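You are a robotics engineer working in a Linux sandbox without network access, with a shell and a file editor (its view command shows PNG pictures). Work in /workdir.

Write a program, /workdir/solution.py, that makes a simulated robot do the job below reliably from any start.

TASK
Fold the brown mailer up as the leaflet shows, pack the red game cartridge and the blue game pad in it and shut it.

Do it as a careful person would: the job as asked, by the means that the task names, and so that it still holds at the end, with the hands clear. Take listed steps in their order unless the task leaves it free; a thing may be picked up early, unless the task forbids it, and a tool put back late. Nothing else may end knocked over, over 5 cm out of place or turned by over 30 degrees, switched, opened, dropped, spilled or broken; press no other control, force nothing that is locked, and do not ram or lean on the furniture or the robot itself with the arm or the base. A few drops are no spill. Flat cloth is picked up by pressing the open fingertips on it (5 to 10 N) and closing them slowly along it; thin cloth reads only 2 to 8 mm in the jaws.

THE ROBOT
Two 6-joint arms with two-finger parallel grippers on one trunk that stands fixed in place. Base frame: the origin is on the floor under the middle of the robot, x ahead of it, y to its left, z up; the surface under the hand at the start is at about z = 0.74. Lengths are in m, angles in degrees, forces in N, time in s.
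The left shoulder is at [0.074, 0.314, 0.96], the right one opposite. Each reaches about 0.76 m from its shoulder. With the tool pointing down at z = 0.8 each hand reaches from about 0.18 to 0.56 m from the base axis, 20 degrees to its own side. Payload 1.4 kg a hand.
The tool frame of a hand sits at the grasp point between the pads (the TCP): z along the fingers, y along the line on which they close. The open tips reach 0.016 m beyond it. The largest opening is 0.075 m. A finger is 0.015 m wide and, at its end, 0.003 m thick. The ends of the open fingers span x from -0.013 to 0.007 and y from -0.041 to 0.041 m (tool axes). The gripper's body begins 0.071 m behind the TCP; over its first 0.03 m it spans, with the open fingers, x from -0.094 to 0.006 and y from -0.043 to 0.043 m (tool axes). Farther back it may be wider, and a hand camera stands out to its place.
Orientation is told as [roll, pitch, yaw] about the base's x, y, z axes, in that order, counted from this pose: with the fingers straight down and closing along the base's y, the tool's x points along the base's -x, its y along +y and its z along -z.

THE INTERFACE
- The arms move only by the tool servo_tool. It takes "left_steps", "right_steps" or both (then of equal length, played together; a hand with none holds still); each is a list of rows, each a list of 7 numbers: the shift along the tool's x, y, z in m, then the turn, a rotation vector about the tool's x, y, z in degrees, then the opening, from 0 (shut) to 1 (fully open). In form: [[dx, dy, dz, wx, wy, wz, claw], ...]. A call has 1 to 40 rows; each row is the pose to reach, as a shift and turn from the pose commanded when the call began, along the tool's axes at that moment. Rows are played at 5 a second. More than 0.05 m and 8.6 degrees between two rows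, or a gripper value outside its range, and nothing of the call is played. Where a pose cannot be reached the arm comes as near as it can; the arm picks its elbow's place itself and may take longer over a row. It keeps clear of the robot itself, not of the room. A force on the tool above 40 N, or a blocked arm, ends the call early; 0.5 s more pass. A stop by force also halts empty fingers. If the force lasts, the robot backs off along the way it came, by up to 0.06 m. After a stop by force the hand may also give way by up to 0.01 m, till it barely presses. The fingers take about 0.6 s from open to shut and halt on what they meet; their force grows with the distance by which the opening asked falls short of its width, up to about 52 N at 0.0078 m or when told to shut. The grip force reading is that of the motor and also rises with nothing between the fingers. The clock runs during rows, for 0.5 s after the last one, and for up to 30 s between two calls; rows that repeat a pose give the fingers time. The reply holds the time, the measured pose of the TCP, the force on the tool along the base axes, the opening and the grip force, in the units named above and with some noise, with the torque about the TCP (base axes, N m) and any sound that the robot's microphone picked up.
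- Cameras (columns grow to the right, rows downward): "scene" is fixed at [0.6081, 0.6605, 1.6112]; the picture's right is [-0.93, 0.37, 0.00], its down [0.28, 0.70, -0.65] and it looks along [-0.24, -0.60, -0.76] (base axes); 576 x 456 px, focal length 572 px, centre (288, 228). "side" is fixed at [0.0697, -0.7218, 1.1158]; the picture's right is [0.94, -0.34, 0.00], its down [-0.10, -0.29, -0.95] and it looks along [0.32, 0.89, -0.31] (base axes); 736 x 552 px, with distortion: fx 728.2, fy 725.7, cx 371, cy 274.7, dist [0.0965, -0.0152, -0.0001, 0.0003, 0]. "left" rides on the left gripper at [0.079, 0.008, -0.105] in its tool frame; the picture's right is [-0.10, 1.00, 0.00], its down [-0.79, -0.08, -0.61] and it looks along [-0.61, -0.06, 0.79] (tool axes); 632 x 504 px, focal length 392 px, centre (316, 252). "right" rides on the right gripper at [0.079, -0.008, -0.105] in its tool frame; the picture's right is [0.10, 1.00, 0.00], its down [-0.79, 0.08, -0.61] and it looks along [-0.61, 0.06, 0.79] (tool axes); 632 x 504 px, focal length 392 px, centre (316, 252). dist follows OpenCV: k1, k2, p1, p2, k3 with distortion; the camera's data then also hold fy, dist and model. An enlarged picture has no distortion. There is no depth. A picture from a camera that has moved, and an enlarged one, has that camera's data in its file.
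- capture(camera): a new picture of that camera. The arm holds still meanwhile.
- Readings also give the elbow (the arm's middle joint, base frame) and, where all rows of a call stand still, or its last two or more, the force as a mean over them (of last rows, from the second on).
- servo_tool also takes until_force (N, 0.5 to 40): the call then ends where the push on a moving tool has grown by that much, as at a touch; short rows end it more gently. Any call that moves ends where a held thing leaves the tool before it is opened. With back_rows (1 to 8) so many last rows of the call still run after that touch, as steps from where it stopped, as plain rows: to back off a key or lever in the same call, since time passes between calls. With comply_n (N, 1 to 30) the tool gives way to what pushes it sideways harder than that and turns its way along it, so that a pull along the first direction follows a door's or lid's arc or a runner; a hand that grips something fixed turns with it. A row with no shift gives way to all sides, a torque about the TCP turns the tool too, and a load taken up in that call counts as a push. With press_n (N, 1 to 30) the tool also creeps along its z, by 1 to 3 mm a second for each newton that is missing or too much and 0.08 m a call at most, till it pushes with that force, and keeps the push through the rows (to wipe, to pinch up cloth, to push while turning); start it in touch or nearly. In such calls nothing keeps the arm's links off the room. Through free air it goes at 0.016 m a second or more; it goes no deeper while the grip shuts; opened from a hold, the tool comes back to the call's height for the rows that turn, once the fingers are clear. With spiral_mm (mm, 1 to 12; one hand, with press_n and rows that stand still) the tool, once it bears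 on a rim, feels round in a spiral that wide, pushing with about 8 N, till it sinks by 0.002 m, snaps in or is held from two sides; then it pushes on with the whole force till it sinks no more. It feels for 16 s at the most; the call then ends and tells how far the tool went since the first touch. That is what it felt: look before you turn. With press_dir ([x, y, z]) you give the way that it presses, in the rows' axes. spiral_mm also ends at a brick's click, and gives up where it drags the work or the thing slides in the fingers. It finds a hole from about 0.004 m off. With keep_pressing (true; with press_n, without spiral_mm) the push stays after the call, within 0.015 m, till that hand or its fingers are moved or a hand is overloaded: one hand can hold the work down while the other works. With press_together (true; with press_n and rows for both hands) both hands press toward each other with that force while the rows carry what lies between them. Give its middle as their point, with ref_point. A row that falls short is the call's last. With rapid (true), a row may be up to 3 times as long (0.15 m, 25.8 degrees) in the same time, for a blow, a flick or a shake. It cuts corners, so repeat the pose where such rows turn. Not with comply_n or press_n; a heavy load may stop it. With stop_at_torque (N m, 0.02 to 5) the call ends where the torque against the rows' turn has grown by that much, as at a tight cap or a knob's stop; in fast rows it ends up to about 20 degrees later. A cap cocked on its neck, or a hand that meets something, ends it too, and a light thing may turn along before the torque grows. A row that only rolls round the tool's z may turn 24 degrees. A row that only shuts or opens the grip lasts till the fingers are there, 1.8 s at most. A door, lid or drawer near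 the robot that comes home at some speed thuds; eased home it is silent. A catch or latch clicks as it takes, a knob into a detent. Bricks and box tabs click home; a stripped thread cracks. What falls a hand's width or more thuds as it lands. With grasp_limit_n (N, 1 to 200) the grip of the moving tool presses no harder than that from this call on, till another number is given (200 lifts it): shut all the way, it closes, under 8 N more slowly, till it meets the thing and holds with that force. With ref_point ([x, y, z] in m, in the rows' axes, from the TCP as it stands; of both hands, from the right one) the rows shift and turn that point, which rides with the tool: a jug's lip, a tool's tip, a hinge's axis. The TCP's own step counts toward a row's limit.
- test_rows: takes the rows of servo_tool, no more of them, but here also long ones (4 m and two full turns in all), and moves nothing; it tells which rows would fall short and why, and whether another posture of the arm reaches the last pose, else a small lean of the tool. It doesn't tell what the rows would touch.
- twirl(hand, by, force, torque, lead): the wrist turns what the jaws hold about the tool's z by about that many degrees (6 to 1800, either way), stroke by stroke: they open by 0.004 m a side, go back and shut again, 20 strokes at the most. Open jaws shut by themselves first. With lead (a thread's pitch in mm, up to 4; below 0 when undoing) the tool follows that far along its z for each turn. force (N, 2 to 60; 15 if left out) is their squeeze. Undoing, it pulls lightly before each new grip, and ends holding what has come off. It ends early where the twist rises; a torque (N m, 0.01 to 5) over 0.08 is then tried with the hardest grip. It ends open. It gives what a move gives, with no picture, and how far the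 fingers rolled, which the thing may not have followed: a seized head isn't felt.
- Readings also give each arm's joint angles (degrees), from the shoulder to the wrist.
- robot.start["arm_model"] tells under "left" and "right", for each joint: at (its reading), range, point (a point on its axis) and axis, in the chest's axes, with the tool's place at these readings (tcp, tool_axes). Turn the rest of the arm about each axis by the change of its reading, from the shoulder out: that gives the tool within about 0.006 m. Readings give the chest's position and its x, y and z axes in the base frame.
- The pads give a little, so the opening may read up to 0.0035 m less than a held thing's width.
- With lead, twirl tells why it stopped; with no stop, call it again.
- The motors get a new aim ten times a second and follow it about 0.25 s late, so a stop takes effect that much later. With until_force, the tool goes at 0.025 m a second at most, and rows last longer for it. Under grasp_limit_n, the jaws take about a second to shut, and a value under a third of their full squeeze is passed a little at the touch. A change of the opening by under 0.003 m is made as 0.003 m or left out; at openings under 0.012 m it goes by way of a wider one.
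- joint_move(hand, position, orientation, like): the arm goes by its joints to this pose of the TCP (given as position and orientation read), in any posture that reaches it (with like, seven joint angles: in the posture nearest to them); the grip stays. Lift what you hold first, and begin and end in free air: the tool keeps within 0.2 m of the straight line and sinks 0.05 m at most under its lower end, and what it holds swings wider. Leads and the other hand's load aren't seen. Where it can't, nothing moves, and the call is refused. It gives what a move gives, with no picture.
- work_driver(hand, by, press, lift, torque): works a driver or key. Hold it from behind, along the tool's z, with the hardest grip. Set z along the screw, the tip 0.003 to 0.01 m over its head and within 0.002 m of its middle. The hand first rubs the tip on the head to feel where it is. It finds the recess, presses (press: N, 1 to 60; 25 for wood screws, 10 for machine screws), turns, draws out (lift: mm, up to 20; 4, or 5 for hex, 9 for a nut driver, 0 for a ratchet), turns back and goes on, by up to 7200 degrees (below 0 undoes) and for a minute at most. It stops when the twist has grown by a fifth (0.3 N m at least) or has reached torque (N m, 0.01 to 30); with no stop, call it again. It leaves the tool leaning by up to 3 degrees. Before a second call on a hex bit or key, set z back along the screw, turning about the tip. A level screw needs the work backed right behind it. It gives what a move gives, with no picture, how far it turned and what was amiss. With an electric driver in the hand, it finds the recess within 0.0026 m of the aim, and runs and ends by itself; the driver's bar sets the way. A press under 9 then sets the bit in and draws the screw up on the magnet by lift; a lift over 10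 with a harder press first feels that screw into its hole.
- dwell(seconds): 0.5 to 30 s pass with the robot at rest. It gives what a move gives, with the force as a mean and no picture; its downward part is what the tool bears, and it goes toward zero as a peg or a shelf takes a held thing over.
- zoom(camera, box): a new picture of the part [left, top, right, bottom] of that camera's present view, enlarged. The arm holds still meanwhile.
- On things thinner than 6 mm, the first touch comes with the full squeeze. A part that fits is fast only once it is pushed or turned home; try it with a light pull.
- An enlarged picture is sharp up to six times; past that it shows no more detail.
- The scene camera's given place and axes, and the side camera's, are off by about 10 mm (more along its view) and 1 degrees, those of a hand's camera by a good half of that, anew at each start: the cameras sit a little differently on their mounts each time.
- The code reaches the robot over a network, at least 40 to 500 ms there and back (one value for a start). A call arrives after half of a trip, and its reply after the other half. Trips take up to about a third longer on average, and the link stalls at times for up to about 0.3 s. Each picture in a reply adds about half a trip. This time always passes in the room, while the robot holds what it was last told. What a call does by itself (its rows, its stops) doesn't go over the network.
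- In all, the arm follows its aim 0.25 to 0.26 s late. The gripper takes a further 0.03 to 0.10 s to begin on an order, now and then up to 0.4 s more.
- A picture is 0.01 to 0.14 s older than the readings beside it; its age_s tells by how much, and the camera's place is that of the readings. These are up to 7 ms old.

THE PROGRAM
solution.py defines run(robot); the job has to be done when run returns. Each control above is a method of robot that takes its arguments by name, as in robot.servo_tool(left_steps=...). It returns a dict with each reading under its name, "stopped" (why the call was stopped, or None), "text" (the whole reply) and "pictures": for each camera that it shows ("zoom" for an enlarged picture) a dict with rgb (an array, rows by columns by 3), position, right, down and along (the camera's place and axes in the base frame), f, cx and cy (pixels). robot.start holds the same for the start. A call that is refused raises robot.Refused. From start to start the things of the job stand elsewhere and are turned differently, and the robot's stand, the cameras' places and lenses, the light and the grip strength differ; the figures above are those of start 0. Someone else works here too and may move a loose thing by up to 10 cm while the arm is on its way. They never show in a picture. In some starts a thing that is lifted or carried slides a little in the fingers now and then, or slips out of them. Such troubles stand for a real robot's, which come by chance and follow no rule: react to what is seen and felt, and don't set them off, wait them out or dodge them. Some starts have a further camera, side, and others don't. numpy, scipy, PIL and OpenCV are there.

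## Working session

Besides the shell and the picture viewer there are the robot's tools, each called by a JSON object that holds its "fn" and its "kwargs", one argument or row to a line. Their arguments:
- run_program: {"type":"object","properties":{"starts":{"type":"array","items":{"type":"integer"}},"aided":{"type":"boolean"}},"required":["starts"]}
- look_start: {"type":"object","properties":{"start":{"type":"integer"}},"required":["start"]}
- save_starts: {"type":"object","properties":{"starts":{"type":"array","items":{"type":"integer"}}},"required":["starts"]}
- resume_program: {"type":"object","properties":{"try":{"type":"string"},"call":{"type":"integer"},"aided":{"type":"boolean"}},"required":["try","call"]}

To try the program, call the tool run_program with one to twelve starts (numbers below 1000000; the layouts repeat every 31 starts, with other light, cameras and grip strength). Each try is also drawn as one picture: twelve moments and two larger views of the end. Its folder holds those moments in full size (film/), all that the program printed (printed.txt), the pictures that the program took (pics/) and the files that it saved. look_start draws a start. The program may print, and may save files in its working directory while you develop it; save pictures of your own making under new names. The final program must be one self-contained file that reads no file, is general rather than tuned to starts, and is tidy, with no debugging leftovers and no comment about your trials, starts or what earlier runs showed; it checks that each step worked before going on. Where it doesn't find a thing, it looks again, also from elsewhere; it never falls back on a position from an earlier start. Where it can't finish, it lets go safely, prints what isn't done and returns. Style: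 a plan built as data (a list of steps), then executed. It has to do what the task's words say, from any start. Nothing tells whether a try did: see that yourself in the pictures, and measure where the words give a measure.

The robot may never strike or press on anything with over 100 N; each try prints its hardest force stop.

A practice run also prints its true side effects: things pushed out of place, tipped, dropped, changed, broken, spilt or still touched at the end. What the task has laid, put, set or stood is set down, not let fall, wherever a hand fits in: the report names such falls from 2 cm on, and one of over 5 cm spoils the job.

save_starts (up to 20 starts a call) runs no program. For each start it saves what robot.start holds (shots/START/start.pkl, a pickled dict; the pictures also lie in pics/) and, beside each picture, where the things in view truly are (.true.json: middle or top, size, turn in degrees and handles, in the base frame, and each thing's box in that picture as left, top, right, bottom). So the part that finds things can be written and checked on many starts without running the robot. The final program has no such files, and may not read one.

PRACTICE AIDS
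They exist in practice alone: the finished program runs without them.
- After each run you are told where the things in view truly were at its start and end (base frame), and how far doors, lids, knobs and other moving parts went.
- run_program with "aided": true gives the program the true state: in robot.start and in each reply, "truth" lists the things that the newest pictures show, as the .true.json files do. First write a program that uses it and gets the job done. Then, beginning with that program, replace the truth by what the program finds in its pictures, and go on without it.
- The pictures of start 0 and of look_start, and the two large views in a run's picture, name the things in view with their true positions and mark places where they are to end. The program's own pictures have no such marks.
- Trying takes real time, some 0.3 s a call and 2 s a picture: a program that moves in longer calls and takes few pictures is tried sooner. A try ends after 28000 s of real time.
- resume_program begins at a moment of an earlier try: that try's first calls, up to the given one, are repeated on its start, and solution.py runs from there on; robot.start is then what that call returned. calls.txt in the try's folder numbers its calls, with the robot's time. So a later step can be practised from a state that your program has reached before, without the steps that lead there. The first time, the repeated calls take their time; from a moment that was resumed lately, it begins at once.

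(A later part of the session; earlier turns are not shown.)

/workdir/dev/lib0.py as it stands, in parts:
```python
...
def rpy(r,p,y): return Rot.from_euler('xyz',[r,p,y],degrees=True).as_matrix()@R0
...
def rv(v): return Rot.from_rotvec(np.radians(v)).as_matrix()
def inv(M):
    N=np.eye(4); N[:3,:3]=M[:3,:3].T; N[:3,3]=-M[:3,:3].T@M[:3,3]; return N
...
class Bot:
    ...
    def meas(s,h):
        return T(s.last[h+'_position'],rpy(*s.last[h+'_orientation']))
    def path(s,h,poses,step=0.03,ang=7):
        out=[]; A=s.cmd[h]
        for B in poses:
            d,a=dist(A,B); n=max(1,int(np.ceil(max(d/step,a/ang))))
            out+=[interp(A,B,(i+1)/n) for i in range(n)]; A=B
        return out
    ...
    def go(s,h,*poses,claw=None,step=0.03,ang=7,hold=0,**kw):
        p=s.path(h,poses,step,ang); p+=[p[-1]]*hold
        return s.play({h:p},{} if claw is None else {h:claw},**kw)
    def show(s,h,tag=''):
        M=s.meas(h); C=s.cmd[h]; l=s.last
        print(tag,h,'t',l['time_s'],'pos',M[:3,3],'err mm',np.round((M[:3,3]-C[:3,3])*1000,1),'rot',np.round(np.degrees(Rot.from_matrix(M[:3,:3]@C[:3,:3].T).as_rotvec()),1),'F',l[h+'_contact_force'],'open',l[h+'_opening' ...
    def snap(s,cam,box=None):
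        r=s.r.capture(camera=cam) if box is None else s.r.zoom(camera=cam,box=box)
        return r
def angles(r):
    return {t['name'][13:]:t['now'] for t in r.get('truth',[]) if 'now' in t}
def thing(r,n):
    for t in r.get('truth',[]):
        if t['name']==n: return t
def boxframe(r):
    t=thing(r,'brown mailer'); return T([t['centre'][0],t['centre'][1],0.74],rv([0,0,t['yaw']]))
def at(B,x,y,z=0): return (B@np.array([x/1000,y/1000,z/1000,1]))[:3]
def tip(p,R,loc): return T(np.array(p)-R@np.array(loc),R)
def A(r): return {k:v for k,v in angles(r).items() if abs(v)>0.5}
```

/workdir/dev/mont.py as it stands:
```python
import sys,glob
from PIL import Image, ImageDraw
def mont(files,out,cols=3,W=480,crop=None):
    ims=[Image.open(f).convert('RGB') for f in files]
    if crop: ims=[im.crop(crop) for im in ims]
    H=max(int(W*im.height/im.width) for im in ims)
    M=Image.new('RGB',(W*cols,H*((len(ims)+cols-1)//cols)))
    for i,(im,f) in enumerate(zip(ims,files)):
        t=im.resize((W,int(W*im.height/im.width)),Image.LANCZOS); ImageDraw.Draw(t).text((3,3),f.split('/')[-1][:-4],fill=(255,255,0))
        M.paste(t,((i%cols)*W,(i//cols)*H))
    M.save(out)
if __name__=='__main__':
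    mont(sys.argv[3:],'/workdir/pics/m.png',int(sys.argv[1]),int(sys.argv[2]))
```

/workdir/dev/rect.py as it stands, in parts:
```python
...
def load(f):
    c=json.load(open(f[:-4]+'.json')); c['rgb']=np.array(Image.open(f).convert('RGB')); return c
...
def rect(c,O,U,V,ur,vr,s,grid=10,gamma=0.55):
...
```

```bash
cd /workdir; head -18 runs/007_start22/printed.txt | cut -c1-150; python3 dev/mont.py 3 560 $(ls runs/007_start22/pics/*.png | grep -v 000_ | tail -7| head -6)
```

```text
 left t 7.0 pos [0.4005 0.0749 0.7596] err mm [ 1.2 -0.5 34.6] rot [-1.8  0.7  0.6] F [-1.6, 4.6, 14.6] open 0.0 43.5
0 right t 12.5 pos [ 0.3649 -0.1245  0.758 ] err mm [1.1 0.9 5. ] rot [ 0.2 -0.1 -0.1] F [-0.1, 0.0, 3.0] open 0.0749 0.1
0 right t 15.0 pos [ 0.3659 -0.1088  0.7593] err mm [ 0.9 -6.3  6.3] rot [-0.8 -0.3 -0.1] F [-0.6, -0.6, 1.0] open 0.0749 0.1
{} [0.398, 0.05, 0.741]
2 right t 16.9 pos [ 0.367  -0.104   0.7608] err mm [ 2.  -2.   2.8] rot [-0.2 -0.4 -0. ] F [-0.9, -0.3, -0.6] open 0.0749 0.1
{}
7 right t 18.4 pos [ 0.3652 -0.1036  0.7612] err mm [ 0.1 -2.9 -1.8] rot [-0.4 -0.1 -0.1] F [-0.3, 0.0, -0.8] open 0.0749 0.1
{}
12 right t 19.8 pos [ 0.3644 -0.1018  0.766 ] err mm [-0.7 -2.3 -2. ] rot [-0.6  0.2  0. ] F [-0.2, 0.2, -1.3] open 0.0749 0.1
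{}
20 right t 21.6 pos [ 0.3642 -0.1008  0.7729] err mm [-1.  -3.3 -3.1] rot [-0.6  0.2  0. ] F [1.7, 0.2, -0.2] open 0.0749 0.0
{}
25 right t 26.5 pos [ 0.364  -0.1348  0.7704] err mm [0.8 1.  2.8] rot [-0.  -0.2  0.1] F [0.1, 0.2, 4.9] open 0.0749 0.0
25 right t 28.9 pos [ 0.3644 -0.122   0.7699] err mm [-0.  -9.2  2.3] rot [-1.5  0.1 -0.3] F [-0.8, -2.9, 2.4] open 0.0749 0.0
{} [0.398, 0.049, 0.741]
2 right t 30.9 pos [ 0.3644 -0.1216  0.7703] err mm [-0.1 -9.3 -2.3] rot [-1.7 -0.  -0.2] F [0.6, -3.2, 0.5] open 0.0749 0.0
{}
7 right t 32.3 pos [ 0.3645 -0.1214  0.7715] err mm [ -0.  -10.4  -6.1] rot [-2.1  0.  -0.1] F [1.5, -2.1, -0.3] open 0.0749 0.0
```

View /workdir/pics/m.png

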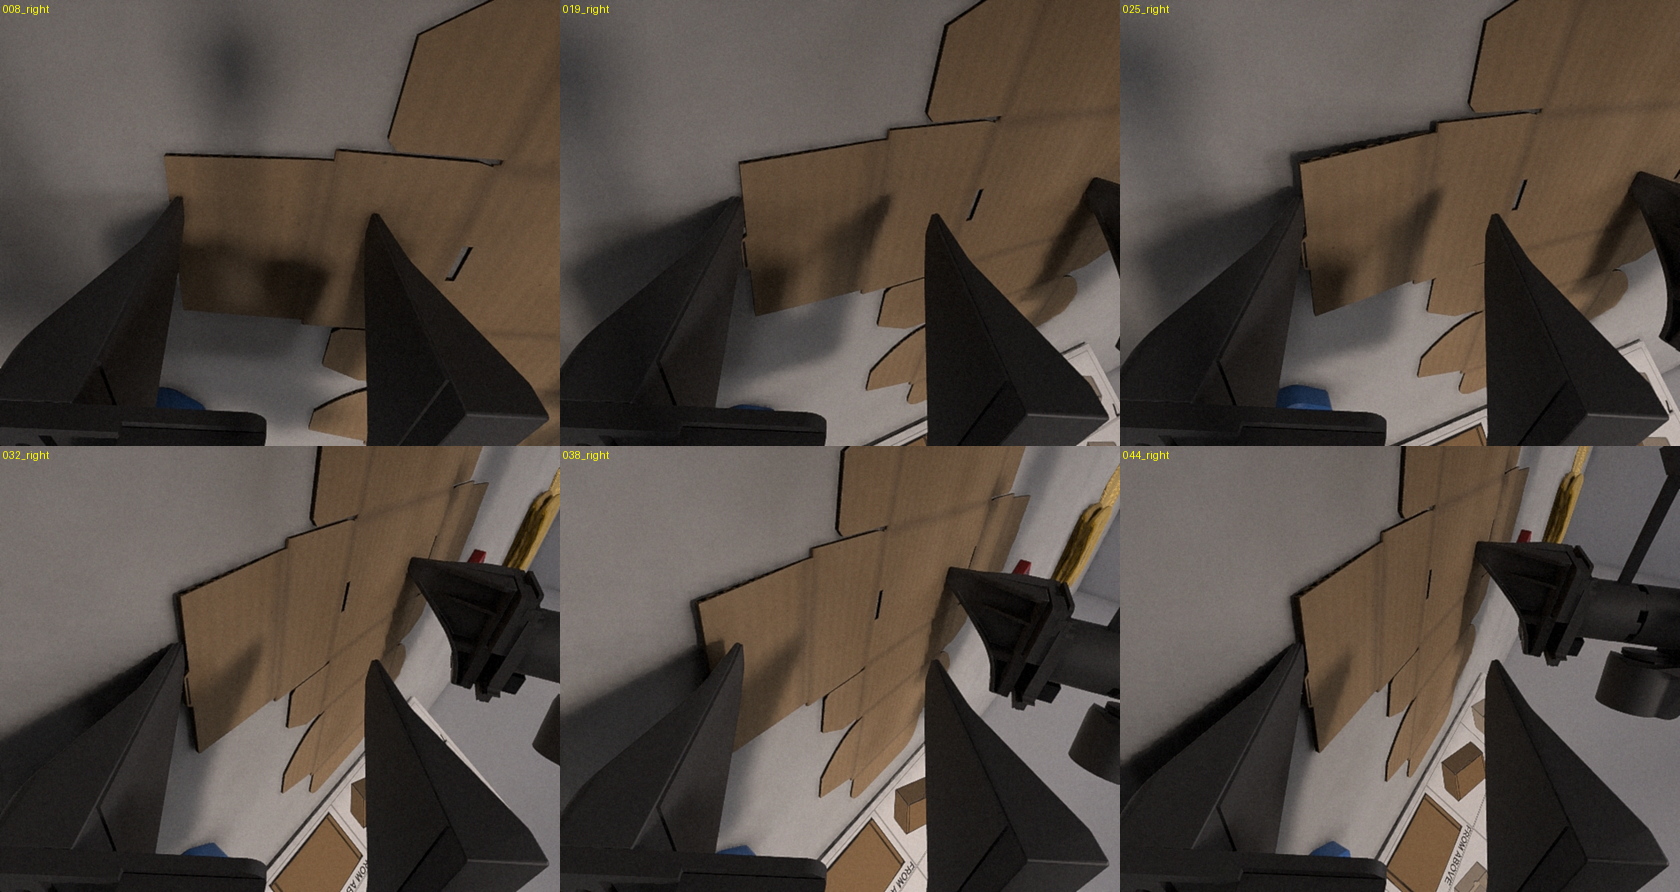

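```bash
cd /workdir; cat > dev/e5.py <<'E'
def run(robot):
    b=Bot(robot); B=boxframe(robot.start)
    RL=rv([0,0,-3])@rpy(0,0,-90); c=(0,0,0.016)
    RL=rv([-25,0,0])@RL
    b.go('left',tip(at(B,-50,-45,60),RL,c),claw=1.0)
    b.go('left',tip(at(B,-50,-45,10),RL,c),tip(at(B,-50,-45,-30),RL,c),step=0.01); b.show('left')
    f=(0,-0.038,0.016)
    R=rv([0,0,-3])@rpy(20,0,0)
    Y=-72
    b.go('right',tip(at(B,135,Y,50),R,f),claw=1)
    b.go('right',tip(at(B,135,Y,5),R,f),tip(at(B,135,Y,-3),R,f),step=0.01); b.show('right')
    r=b.go('right',tip(at(B,114,Y,-3),R,f),step=0.003); b.show('right'); print(A(r),thing(r,'brown mailer')['centre'])
    b.snap('right')
    for a in (10,20,30,40,50):
        r=b.go('right',tip(at(B,80+34*np.cos(np.radians(a)),Y,44*np.sin(np.radians(a))+2),R,f),step=0.003); b.show('right',a); print(A(r))
    b.snap('right')
    r=b.go('right',tip(at(B,135,Y,30),R,f),step=0.005); print('released',A(r))
    for X in (100,92,84,76,68,60,52):
        b.go('right',tip(at(B,135,Y,12),R,f),claw=1)
        r=b.go('right',tip(at(B,max(X,88),Y,12),R,f),tip(at(B,X,Y,12+max(0,88-X)*0.6),R,f),step=0.005,hold=1); b.show('right',X); a=A(r)
        if X in (84,60): b.snap('right')
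        r=b.go('right',tip(at(B,135,Y,22),R,f),step=0.01); a2=A(r); r=robot.dwell(seconds=5); print(a,'released',a2,A(r))
E
cat dev/lib0.py dev/e5.py > solution.py
```

```text
(no output)
```

{"fn": "run_program", "kwargs": {
  "starts": [22],
  "aided": true
}}

```text
start 22: the program ran to its end; ended at 117 s after 43 calls; force stops 0; side effects: post box is still touched; post box front is still touched; picture: runs/008_start22/film.png
truly, at the start (base frame, m): brown mailer middle [0.398, 0.05, 0.741], turned -93.0 degrees; red game cartridge middle [0.503, 0.331, 0.748], turned -53.0 degrees; brown mailer inside top [0.402, 0.05, 0.743], turned -93.0 degrees; blue game pad middle [0.554, -0.202, 0.748], turned 39.0 degrees; brown mailer left inner wall middle [0.408, 0.226, 0.741], turned to -0.0 degrees (shut 90.0, open 0.0); brown mailer left wall top middle [0.406, 0.195, 0.741], turned to -0.0 degrees (shut 90.0, open 0.0); brown mailer left front ear middle [0.327, 0.155, 0.741], turned to -0.0 degrees (shut 90.0, open 0.0); brown mailer right inner wall middle [0.387, -0.126, 0.741], turned to -0.0 degrees (shut 90.0, open 0.0); brown mailer left outer wall middle [0.404, 0.162, 0.741], turned to -0.0 degrees (shut 90.0, open 0.0); brown mailer right wall top middle [0.389, -0.095, 0.741], turned to -0.0 degrees (shut 90.0, open 0.0)
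truly, at the end (base frame, m): brown mailer middle [0.398, 0.049, 0.741], turned -93.0 degrees; red game cartridge middle [0.503, 0.331, 0.748], turned -53.0 degrees; brown mailer inside top [0.402, 0.049, 0.743], turned -93.0 degrees; blue game pad middle [0.554, -0.202, 0.748], turned 39.0 degrees; brown mailer right front ear middle [0.316, -0.047, 0.742], turned to -0.0 degrees (shut 90.0, open 0.0); brown mailer left front ear middle [0.328, 0.155, 0.742], turned to 0.1 degrees (shut 90.0, open 0.0); brown mailer left outer wall middle [0.405, 0.161, 0.742], turned to 0.1 degrees (shut 90.0, open 0.0); brown mailer front wall middle [0.321, 0.054, 0.741], turned to 0.0 degrees (shut 90.0, open 0.0); brown mailer right outer wall middle [0.392, -0.063, 0.742], turned to -0.0 degrees (shut 90.0, open 0.0); brown mailer left wall top middle [0.407, 0.194, 0.742], turned to -0.0 degrees (shut 90.0, open 0.0); brown mailer right wall top middle [0.39, -0.096, 0.742], turned to -0.0 degrees (shut 90.0, open 0.0); brown mailer right inner wall middle [0.388, -0.127, 0.742], turned to -0.0 degrees (shut 90.0, open 0.0); brown mailer left inner wall middle [0.409, 0.225, 0.742], turned to -0.0 degrees (shut 90.0, open 0.0); brown mailer left back ear middle [0.481, 0.146, 0.741], turned to 0.0 degrees (shut 90.0, open 0.0); brown mailer back wall middle [0.476, 0.044, 0.742], turned to -0.0 degrees (shut 90.0, open 0.0); brown mailer right back ear middle [0.469, -0.056, 0.742], turned to -0.0 degrees (shut 90.0, open 0.0)
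truly, parts that move: brown mailer left inner wall turns from 90 (shut) to 0 (open) degrees: -0 at the start, -0 to -0 on the way, -0 at the end; brown mailer left wall top turns from 90 (shut) to 0 (open) degrees: -0 at the start, -0 to -0 on the way, -0 at the end; brown mailer left front ear turns from 90 (shut) to 0 (open) degrees: -0 at the start, -0 to 0.1 on the way, 0.1 at the end; brown mailer right inner wall turns from 90 (shut) to 0 (open) degrees: -0 at the start, -0 to -0 on the way, -0 at the end; brown mailer left outer wall turns from 90 (shut) to 0 (open) degrees: -0 at the start, -0 to 0.1 on the way, 0.1 at the end; brown mailer right wall top turns from 90 (shut) to 0 (open) degrees: -0 at the start, -0 to -0 on the way, -0 at the end; brown mailer front wall turns from 90 (shut) to 0 (open) degrees: 0 at the start, 0 to 0 on the way, 0 at the end; brown mailer left back ear turns from 90 (shut) to 0 (open) degrees: 0 at the start, 0 to 0 on the way, 0 at the end
 left t 6.8 pos [0.3564 0.1085 0.7603] err mm [ 0.7 -0.5 35.8] rot [-1.   0.6  1. ] F [-3.0, 6.4, 28.1] open 0.0749 0.6
 right t 12.8 pos [ 0.323  -0.0506  0.7684] err mm [2.4 0.3 3.4] rot [-0.  -0.4 -0.1] F [0.5, -0.8, 5.7] open 0.0749 0.1
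 right t 15.2 pos [ 0.3212 -0.0397  0.7676] err mm [-0.5 -9.8  2.6] rot [-1.9  0.  -0.5] F [-0.3, -3.0, 2.5] open 0.0749 0.0
{} [0.398, 0.05, 0.741]
10 right t 17.5 pos [ 0.3204 -0.0343  0.7729] err mm [-1.3 -4.9 -4.8] rot [-1.2  0.1 -0.1] F [0.0, 0.0, -0.2] open 0.0749 0.1
{}
20 right t 18.9 pos [ 0.3213 -0.0316  0.7802] err mm [-0.5 -3.8 -4.9] rot [-0.9 -0.3 -0.1] F [-0.5, -1.0, -1.0] open 0.0749 0.1
{}
30 right t 20.4 pos [ 0.3218 -0.0278  0.7886] err mm [-0.2 -2.5 -3.4] rot [-0.8 -0.2 -0.1] F [-0.7, -1.0, 0.1] open 0.0749 0.1
{}
40 right t 21.8 pos [ 0.3206 -0.0255  0.7941] err mm [-1.5 -3.6 -4.2] rot [-0.8 -0.1 -0.1] F [-0.3, -1.5, 0.2] open 0.0749 0.0
{}
50 right t 23.3 pos [ 0.3218 -0.0209  0.8003] err mm [-0.6 -3.1 -3.4] rot [-0.7 -0.1 -0.1] F [0.3, 0.1, -0.3] open 0.0749 0.0
{}
released {}
100 right t 30.0 pos [ 0.3228 -0.0179  0.7819] err mm [ 0.4 -2.   1.9] rot [ 0.2 -0.3  0.1] F [-0.5, -0.3, -0.2] open 0.0749 0.0
{} released {} {}
92 right t 41.4 pos [ 0.3226 -0.0073  0.7822] err mm [-0.3  0.6  2.2] rot [ 0.1 -0.2  0.1] F [-1.1, 0.7, 1.4] open 0.0749 0.1
{} released {} {}
84 right t 53.6 pos [ 0.3236 -0.0019  0.7837] err mm [ 0.3 -2.   1.3] rot [ 0.1 -0.2  0.1] F [-1.3, -0.5, 0.7] open 0.0749 0.1
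{} released {} {}
76 right t 66.6 pos [0.3236 0.0073 0.7889] err mm [-0.1 -0.8  1.7] rot [ 0.2 -0.2  0.1] F [-0.4, 0.3, 0.1] open 0.0749 0.0
{} released {} {}
68 right t 79.6 pos [0.3251 0.0166 0.7943] err mm [1.  0.5 2.3] rot [ 0.2 -0.2  0.1] F [-0.5, -0.5, -0.4] open 0.0749 0.0
{} released {} {}
60 right t 93.3 pos [0.3228 0.0166 0.7951] err mm [-1.7 -7.4 -1.7] rot [-1.2  0.6  0. ] F [0.2, -2.6, -0.9] open 0.0749 0.0
{} released {} {}
52 right t 107.9 pos [0.323  0.015  0.7982] err mm [ -2.  -17.   -3.4] rot [-3.2  1.  -0.4] F [0.5, -5.1, 1.3] open 0.0746 0.0
{} released {} {}
```

```bash
cd /workdir; cat > dev/e6.py <<'E'
def S(r,keys=('right outer wall','right wall top','right inner wall')):
    a=angles(r); return [a.get(k) for k in keys]
def run(robot):
    b=Bot(robot); B=boxframe(robot.start)
    RL=rpy(-30,0,-3); c=(0,0,0.016)
    b.go('left',tip(at(B,-40,0,60),RL,c),claw=0.0)
    b.go('left',tip(at(B,-40,0,10),RL,c),tip(at(B,-40,0,-30),RL,c),step=0.01)
    f=(0,-0.038,0.016)
    R=rv([0,0,-3])@rpy(22,0,0)
    Y=-22
    b.go('right',tip(at(B,215,Y,50),R,f),claw=1)
    b.go('right',tip(at(B,215,Y,5),R,f),tip(at(B,215,Y,-3),R,f),step=0.01)
    r=b.go('right',tip(at(B,188,Y,-3),R,f),step=0.003)
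    b.snap('right')
    for x,z in ((187,15),(184,30),(178,45),(170,58)):
        r=b.go('right',tip(at(B,x,Y,z),R,f),step=0.003); b.show('right',z); print(S(r))
    b.snap('right')
    r=b.go('right',tip(at(B,220,Y,58),R,f),step=0.005); print('released',S(r))
    r=b.go('right',tip(at(B,220,Y,0),R,f),step=0.01); print('released',S(r))
    R2=rv([0,0,-3])@rpy(60,0,0)
    b.go('right',tip(at(B,230,0,20),R2,c),claw=0)
    b.go('right',tip(at(B,215,0,3),R2,c))
    for X,Z in ((170,3),(140,8),(120,18),(105,28),(90,35),(75,38),(62,36),(50,30),(42,22)):
        r=b.go('right',tip(at(B,X,0,Z),R2,c),step=0.01,hold=1); a=S(r); b.show('right',X)
        if X in (140,90,62): b.snap('scene')
        r=b.go('right',tip(at(B,X+45,0,Z*0.7),R2,c),step=0.01); a2=S(r); r=robot.dwell(seconds=5); print(a,'released',a2,S(r))
E
cat dev/lib0.py dev/e6.py > solution.py
```

```text
(no output)
```

{"fn": "run_program", "kwargs": {
  "starts": [22],
  "aided": true
}}

```text
start 22: the program ran to its end; ended at 125 s after 45 calls; force stops 0; side effects: post box is still touched; picture: runs/009_start22/film.png
truly, at the start (base frame, m): brown mailer middle [0.398, 0.05, 0.741], turned -93.0 degrees; red game cartridge middle [0.503, 0.331, 0.748], turned -53.0 degrees; brown mailer inside top [0.402, 0.05, 0.743], turned -93.0 degrees; blue game pad middle [0.554, -0.202, 0.748], turned 39.0 degrees; brown mailer left inner wall middle [0.408, 0.226, 0.741], turned to -0.0 degrees (shut 90.0, open 0.0); brown mailer left wall top middle [0.406, 0.195, 0.741], turned to -0.0 degrees (shut 90.0, open 0.0); brown mailer left front ear middle [0.327, 0.155, 0.741], turned to -0.0 degrees (shut 90.0, open 0.0); brown mailer right inner wall middle [0.387, -0.126, 0.741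], turned to -0.0 degrees (shut 90.0, open 0.0); brown mailer left outer wall middle [0.404, 0.162, 0.741], turned to -0.0 degrees (shut 90.0, open 0.0); brown mailer right wall top middle [0.389, -0.095, 0.741], turned to -0.0 degrees (shut 90.0, open 0.0)
truly, at the end (base frame, m): brown mailer middle [0.412, 0.056, 0.741], turned -92.0 degrees; red game cartridge middle [0.503, 0.331, 0.748], turned -53.0 degrees; brown mailer inside top [0.416, 0.056, 0.743], turned -92.0 degrees; blue game pad middle [0.554, -0.202, 0.748], turned 39.0 degrees; brown mailer right outer wall middle [0.409, -0.056, 0.741], turned to 0.0 degrees (shut 90.0, open 0.0); brown mailer right wall top middle [0.408, -0.089, 0.742], turned to 1.1 degrees (shut 90.0, open 0.0); brown mailer right front ear middle [0.333, -0.043, 0.742], turned to -0.0 degrees (shut 90.0, open 0.0); brown mailer left outer wall middle [0.416, 0.169, 0.742], turned to 0.1 degrees (shut 90.0, open 0.0); brown mailer right inner wall middle [0.407, -0.12, 0.742], turned to -0.9 degrees (shut 90.0, open 0.0); brown mailer back wall middle [0.49, 0.054, 0.741], turned to 0.0 degrees (shut 90.0, open 0.0); brown mailer front wall middle [0.335, 0.059, 0.742], turned to 0.2 degrees (shut 90.0, open 0.0); brown mailer left back ear middle [0.492, 0.155, 0.742], turned to 0.2 degrees (shut 90.0, open 0.0); brown mailer right back ear middle [0.486, -0.047, 0.742], turned to 0.0 degrees (shut 90.0, open 0.0); brown mailer left front ear middle [0.339, 0.16, 0.742], turned to 0.2 degrees (shut 90.0, open 0.0); brown mailer left wall top middle [0.417, 0.201, 0.742], turned to -0.0 degrees (shut 90.0, open 0.0); brown mailer left inner wall middle [0.418, 0.232, 0.742], turned to -0.0 degrees (shut 90.0, open 0.0)
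truly, parts that move: brown mailer left inner wall turns from 90 (shut) to 0 (open) degrees: -0 at the start, -0 to -0 on the way, -0 at the end; brown mailer left wall top turns from 90 (shut) to 0 (open) degrees: -0 at the start, -0 to -0 on the way, -0 at the end; brown mailer left front ear turns from 90 (shut) to 0 (open) degrees: -0 at the start, -0 to 0.2 on the way, 0.2 at the end; brown mailer right inner wall turns from 90 (shut) to 0 (open) degrees: -0 at the start, -1.3 to 14.3 on the way, -0.9 at the end; brown mailer left outer wall turns from 90 (shut) to 0 (open) degrees: -0 at the start, -0 to 0.4 on the way, 0.1 at the end; brown mailer right wall top turns from 90 (shut) to 0 (open) degrees: -0 at the start, -0 to 16 on the way, 1.1 at the end; brown mailer left back ear turns from 90 (shut) to 0 (open) degrees: 0 at the start, 0 to 0.2 on the way, 0.2 at the end; brown mailer back wall turns from 90 (shut) to 0 (open) degrees: -0 at the start, -0 to 0.1 on the way, 0 at the end
15 right t 17.9 pos [ 0.367  -0.1231  0.776 ] err mm [ -0.8 -16.7  -8.1] rot [-3.8  0.5 -0.4] F [-0.6, -3.0, -1.1] open 0.0749 0.3
[2.7, 1.4, 1.1]
30 right t 20.0 pos [ 0.3669 -0.1205  0.7911] err mm [ -1.  -17.1  -8. ] rot [-3.8  0.3 -0.2] F [-0.2, -4.7, -1.1] open 0.0749 0.6
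[5.7, 6.0, 5.5]
45 right t 22.0 pos [ 0.3676 -0.1148  0.8072] err mm [ -0.6 -17.4  -6.9] rot [-3.9  0.7 -0.3] F [-0.3, -3.3, -0.3] open 0.0749 0.4
[8.4, 11.5, 10.9]
58 right t 24.0 pos [ 0.3679 -0.1072  0.8211] err mm [ -0.8 -17.8  -6. ] rot [-3.8  0.4 -0.3] F [0.1, -3.1, 0.9] open 0.0749 0.1
[12.2, 16.0, 14.3]
released [0.7, 0.8, -1.3]
released [0.6, 0.8, -1.3]
170 right t 34.5 pos [ 0.393  -0.1606  0.7491] err mm [  4.6 -27.   -1.9] rot [-2.8  1.5 -4.3] F [-3.1, -18.5, 8.0] open 0.0 41.7
[-0.0, 0.9, -1.1] released [0.2, 0.9, -1.1] [0.2, 1.0, -1.1]
140 right t 45.1 pos [ 0.4023 -0.1406  0.749 ] err mm [ 12.4 -37.   -7. ] rot [-4.6  0.9 -5.8] F [-1.8, -19.8, 4.6] open 0.0 41.4
[-0.0, 1.0, -1.1] released [0.0, 1.0, -1.0] [0.0, 1.0, -1.0]
120 right t 55.7 pos [ 0.3892 -0.0854  0.7636] err mm [-1.8 -1.7 -2.4] rot [ 0.1  0.4 -0. ] F [-1.3, -0.5, 0.2] open 0.0 41.3
[0.0, 1.0, -1.0] released [0.0, 1.0, -1.0] [0.0, 1.0, -1.0]
105 right t 65.8 pos [ 0.3914 -0.0697  0.7734] err mm [-0.4 -1.  -2.6] rot [0.  0.4 0. ] F [0.2, 0.1, 0.0] open 0.0 42.2
[0.0, 1.0, -1.0] released [0.0, 1.0, -1.0] [0.0, 1.0, -1.0]
90 right t 75.9 pos [ 0.39   -0.0558  0.7801] err mm [-2.6 -2.1 -2.9] rot [0.  0.5 0. ] F [0.2, -0.2, 0.0] open 0.0 41.2
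[0.0, 1.0, -1.0] released [0.0, 1.0, -1.0] [0.0, 1.1, -0.9]
75 right t 86.5 pos [ 0.3914 -0.0408  0.7851] err mm [-1.9 -2.1 -0.9] rot [0.  0.3 0. ] F [-0.6, 0.1, -0.4] open 0.0 41.6
[0.0, 1.1, -0.9] released [0.0, 1.1, -0.9] [0.0, 1.1, -0.9]
62 right t 96.3 pos [ 0.3943 -0.0272  0.7845] err mm [ 0.3 -1.4  0.5] rot [ 0.2 -0.2  0. ] F [0.1, 0.0, -1.2] open 0.0 41.5
[0.0, 1.1, -0.9] released [0.0, 1.1, -0.9] [0.0, 1.1, -0.9]
50 right t 106.9 pos [ 0.3949 -0.0142  0.7805] err mm [ 0.2 -0.4  2.5] rot [ 0.2 -0.2  0. ] F [-0.4, -0.2, 0.6] open 0.0 41.3
[0.0, 1.1, -0.9] released [0.0, 1.1, -0.9] [0.0, 1.1, -0.9]
42 right t 116.8 pos [ 0.3942 -0.0052  0.7712] err mm [-0.9  0.6  1.2] rot [ 0.2 -0.2  0. ] F [-0.5, -0.4, -0.5] open 0.0 41.7
[0.0, 1.1, -0.9] released [0.0, 1.1, -0.9] [0.0, 1.1, -0.9]
```

```bash
cd /workdir; cat > dev/e7.py <<'E'
def S(r,keys=('right outer wall','right wall top','right inner wall')):
    a=angles(r); return [a.get(k) for k in keys]
def tp(b,B,h,loc):
    p=inv(B)@b.meas(h)@np.array([*loc,1]); return np.round(p[:3]*1000)
def run(robot):
    b=Bot(robot); B=boxframe(robot.start)
    RL=rpy(-35,0,-3); c=(0,0,0.016)
    b.go('left',tip(at(B,-40,0,60),RL,c),claw=0.0)
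    b.go('left',tip(at(B,-40,0,10),RL,c),tip(at(B,-40,0,-30),RL,c),step=0.01)
    f=(0,-0.038,0.016)
    def R(t): return rv([0,0,-3])@rpy(t,0,0)
    Y=-10
    b.go('right',tip(at(B,215,Y,50),R(22),f),claw=1)
    b.go('right',tip(at(B,215,Y,5),R(22),f),tip(at(B,215,Y,-3),R(22),f),step=0.01)
    r=b.go('right',tip(at(B,188,Y,-3),R(22),f),step=0.003)
    for x,z,t in ((187,15,22),(184,30,22),(178,45,30),(170,45,45),(160,35,55),(145,25,55)):
        r=b.go('right',tip(at(B,x,Y,z),R(t),f),step=0.004,ang=3); print((x,z),tp(b,B,'right',f),r['right_contact_force'],S(r))
    b.snap('right')
    for X,Z in ((125,25),(110,30),(95,35),(80,38),(65,36),(50,30),(38,22)):
        r=b.go('right',tip(at(B,X,Y,Z),R(55),f),step=0.01,hold=1); a=S(r);  print((X,Z),tp(b,B,'right',f),r['right_contact_force'],S(r))
        if X in (110,80,50): b.snap('right')
        r=b.go('right',tip(at(B,min(140,X+55),Y,Z*0.5),R(55),f),step=0.01); a2=S(r); r=robot.dwell(seconds=5); print('   released',a2,S(r))
    b.snap('scene')
E
cat dev/lib0.py dev/e7.py > solution.py
```

```text
(no output)
```

{"fn": "run_program", "kwargs": {
  "starts": [22],
  "aided": true
}}

```text
start 22: the program ran to its end; ended at 98 s after 37 calls; force stops 0; side effects: post box is still touched; post box right inner is still touched; picture: runs/010_start22/film.png
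truly, at the start (base frame, m): brown mailer middle [0.398, 0.05, 0.741], turned -93.0 degrees; red game cartridge middle [0.503, 0.331, 0.748], turned -53.0 degrees; brown mailer inside top [0.402, 0.05, 0.743], turned -93.0 degrees; blue game pad middle [0.554, -0.202, 0.748], turned 39.0 degrees; brown mailer left inner wall middle [0.408, 0.226, 0.741], turned to -0.0 degrees (shut 90.0, open 0.0); brown mailer left wall top middle [0.406, 0.195, 0.741], turned to -0.0 degrees (shut 90.0, open 0.0); brown mailer left front ear middle [0.327, 0.155, 0.741], turned to -0.0 degrees (shut 90.0, open 0.0); brown mailer right inner wall middle [0.387, -0.126, 0.741], turned to -0.0 degrees (shut 90.0, open 0.0); brown mailer left outer wall middle [0.404, 0.162, 0.741], turned to -0.0 degrees (shut 90.0, open 0.0); brown mailer right wall top middle [0.389, -0.095, 0.741], turned to -0.0 degrees (shut 90.0, open 0.0)
truly, at the end (base frame, m): brown mailer middle [0.402, 0.035, 0.741], turned -93.0 degrees; red game cartridge middle [0.503, 0.331, 0.748], turned -53.0 degrees; brown mailer inside top [0.406, 0.035, 0.743], turned -93.0 degrees; blue game pad middle [0.554, -0.202, 0.748], turned 39.0 degrees; brown mailer left outer wall middle [0.408, 0.147, 0.742], turned to 0.1 degrees (shut 90.0, open 0.0); brown mailer right outer wall middle [0.396, -0.077, 0.741], turned to -0.0 degrees (shut 90.0, open 0.0); brown mailer right front ear middle [0.32, -0.062, 0.742], turned to -0.0 degrees (shut 90.0, open 0.0); brown mailer left back ear middle [0.483, 0.132, 0.742], turned to 0.1 degrees (shut 90.0, open 0.0); brown mailer right wall top middle [0.394, -0.11, 0.742], turned to 3.1 degrees (shut 90.0, open 0.0); brown mailer left wall top middle [0.409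, 0.18, 0.742], turned to -0.0 degrees (shut 90.0, open 0.0); brown mailer left front ear middle [0.331, 0.14, 0.742], turned to 0.0 degrees (shut 90.0, open 0.0); brown mailer right inner wall middle [0.393, -0.125, 0.767], turned to 60.7 degrees (shut 90.0, open 0.0); brown mailer back wall middle [0.48, 0.031, 0.741], turned to 0.0 degrees (shut 90.0, open 0.0); brown mailer front wall middle [0.324, 0.039, 0.742], turned to 0.1 degrees (shut 90.0, open 0.0); brown mailer right back ear middle [0.473, -0.07, 0.742], turned to 0.2 degrees (shut 90.0, open 0.0); brown mailer left inner wall middle [0.411, 0.211, 0.742], turned to -0.0 degrees (shut 90.0, open 0.0)
truly, parts that move: brown mailer left inner wall turns from 90 (shut) to 0 (open) degrees: -0 at the start, -0 to -0 on the way, -0 at the end; brown mailer left wall top turns from 90 (shut) to 0 (open) degrees: -0 at the start, -0 to -0 on the way, -0 at the end; brown mailer left front ear turns from 90 (shut) to 0 (open) degrees: -0 at the start, -0 to -0 on the way, 0 at the end; brown mailer right inner wall turns from 90 (shut) to 0 (open) degrees: -0 at the start, -0 to 139.5 on the way, 60.7 at the end; brown mailer left outer wall turns from 90 (shut) to 0 (open) degrees: -0 at the start, -0 to 0.1 on the way, 0.1 at the end; brown mailer right wall top turns from 90 (shut) to 0 (open) degrees: -0 at the start, -0.6 to 17.8 on the way, 3.1 at the end; brown mailer left back ear turns from 90 (shut) to 0 (open) degrees: 0 at the start, 0 to 0.1 on the way, 0.1 at the end; brown mailer back wall turns from 90 (shut) to 0 (open) degrees: -0 at the start, -0 to -0 on the way, 0 at the end
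(187, 15) [210.  -9.   8.] [1.5, -4.6, -0.7] [2.2, 1.2, 1.0]
(184, 30) [208.  -9.  23.] [-0.2, -4.0, -0.6] [4.7, 6.1, 5.9]
(178, 45) [200.  -9.  39.] [-0.3, -4.7, 0.1] [4.5, 14.3, 14.1]
(170, 45) [193. -10.  43.] [0.1, -9.5, 6.3] [-0.1, 17.8, 27.5]
(160, 35) [163. -10.  39.] [-0.6, -1.4, 1.0] [4.0, 12.9, 57.2]
(145, 25) [155.  -8.  22.] [0.3, -3.3, 0.1] [4.5, 14.9, 61.8]
(125, 25) [135.  -8.  22.] [0.0, -2.8, 1.4] [3.2, 17.1, 119.0]
   released [-0.0, 12.0, 120.4] [-0.0, 11.9, 120.4]
(110, 30) [114. -11.  27.] [0.1, -1.4, -0.3] [2.1, 12.7, 137.7]
   released [-0.0, 8.8, 123.9] [-0.0, 8.8, 123.9]
(95, 35) [ 96. -11.  33.] [0.3, -1.4, 1.5] [-0.0, 11.4, 139.5]
   released [-0.1, 4.6, 128.5] [-0.1, 4.6, 128.5]
(80, 38) [ 81. -10.  39.] [-0.5, 0.3, 1.3] [-0.0, 7.1, 105.6]
   released [-0.1, -0.6, 66.5] [-0.0, 0.8, 51.4]
(65, 36) [ 66. -11.  37.] [0.3, 0.8, 0.2] [-0.0, 3.3, 63.0]
   released [-0.0, 1.9, 46.2] [-0.0, 1.9, 46.1]
(50, 30) [ 52. -11.  31.] [-0.2, 0.0, 0.7] [-0.0, 3.4, 63.0]
   released [-0.0, 2.7, 55.2] [-0.0, 2.7, 55.1]
(38, 22) [ 40. -10.  25.] [0.2, 0.0, 0.3] [-0.0, 3.4, 63.0]
   released [-0.0, 3.1, 60.7] [-0.0, 3.1, 60.7]
```

```bash
cd /workdir; python3 dev/mont.py 3 560 $(ls runs/010_start22/pics/*.png | grep -v 000_ | tail -5) runs/010_start22/film/06*
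```

```text
(no output)
```

View /workdir/pics/m.png

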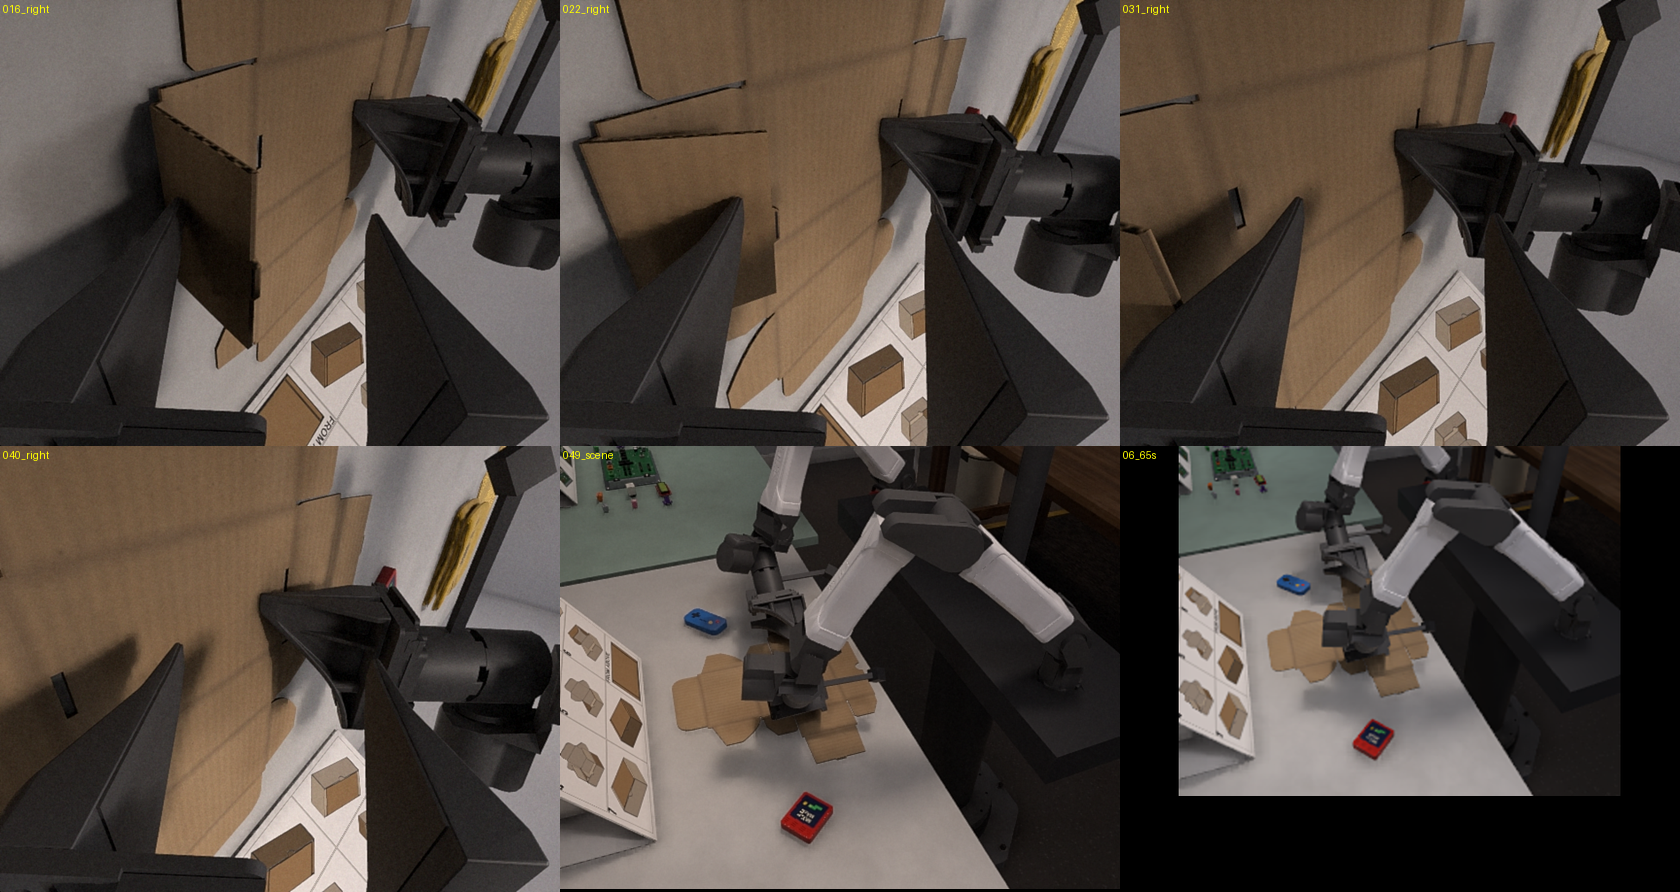

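```bash
cd /workdir; python3 - <<'E'
import sys; sys.path.insert(0,'dev')
from rect import *
ims=[]
for s in range(31):
    c=load(f'shots/{s}/pics/000_scene.png')
    a=rect(c,np.array([0,0,0.742]),np.array([0,-1.,0]),np.array([-1.,0,0]),(-550,550),(-900,-50),0.29,grid=0,gamma=0.7)
    for x in range(100,900,100): cv2.line(a,(0,int((900-x)*0.29)),(8 if x%200 else 320,int((900-x)*0.29)),(255,255,0),1)
    cv2.line(a,(159,0),(159,400),(255,255,0),1)
    cv2.putText(a,str(s),(3,14),0,0.5,(255,0,255),2)
    ims.append(a)
ims+=[ims[0]*0]*5
Image.fromarray(np.vstack([np.hstack(ims[i*6:i*6+6]) for i in range(6)])[:-60]).save('pics/m.png')
E
```

```text
(no output)
```

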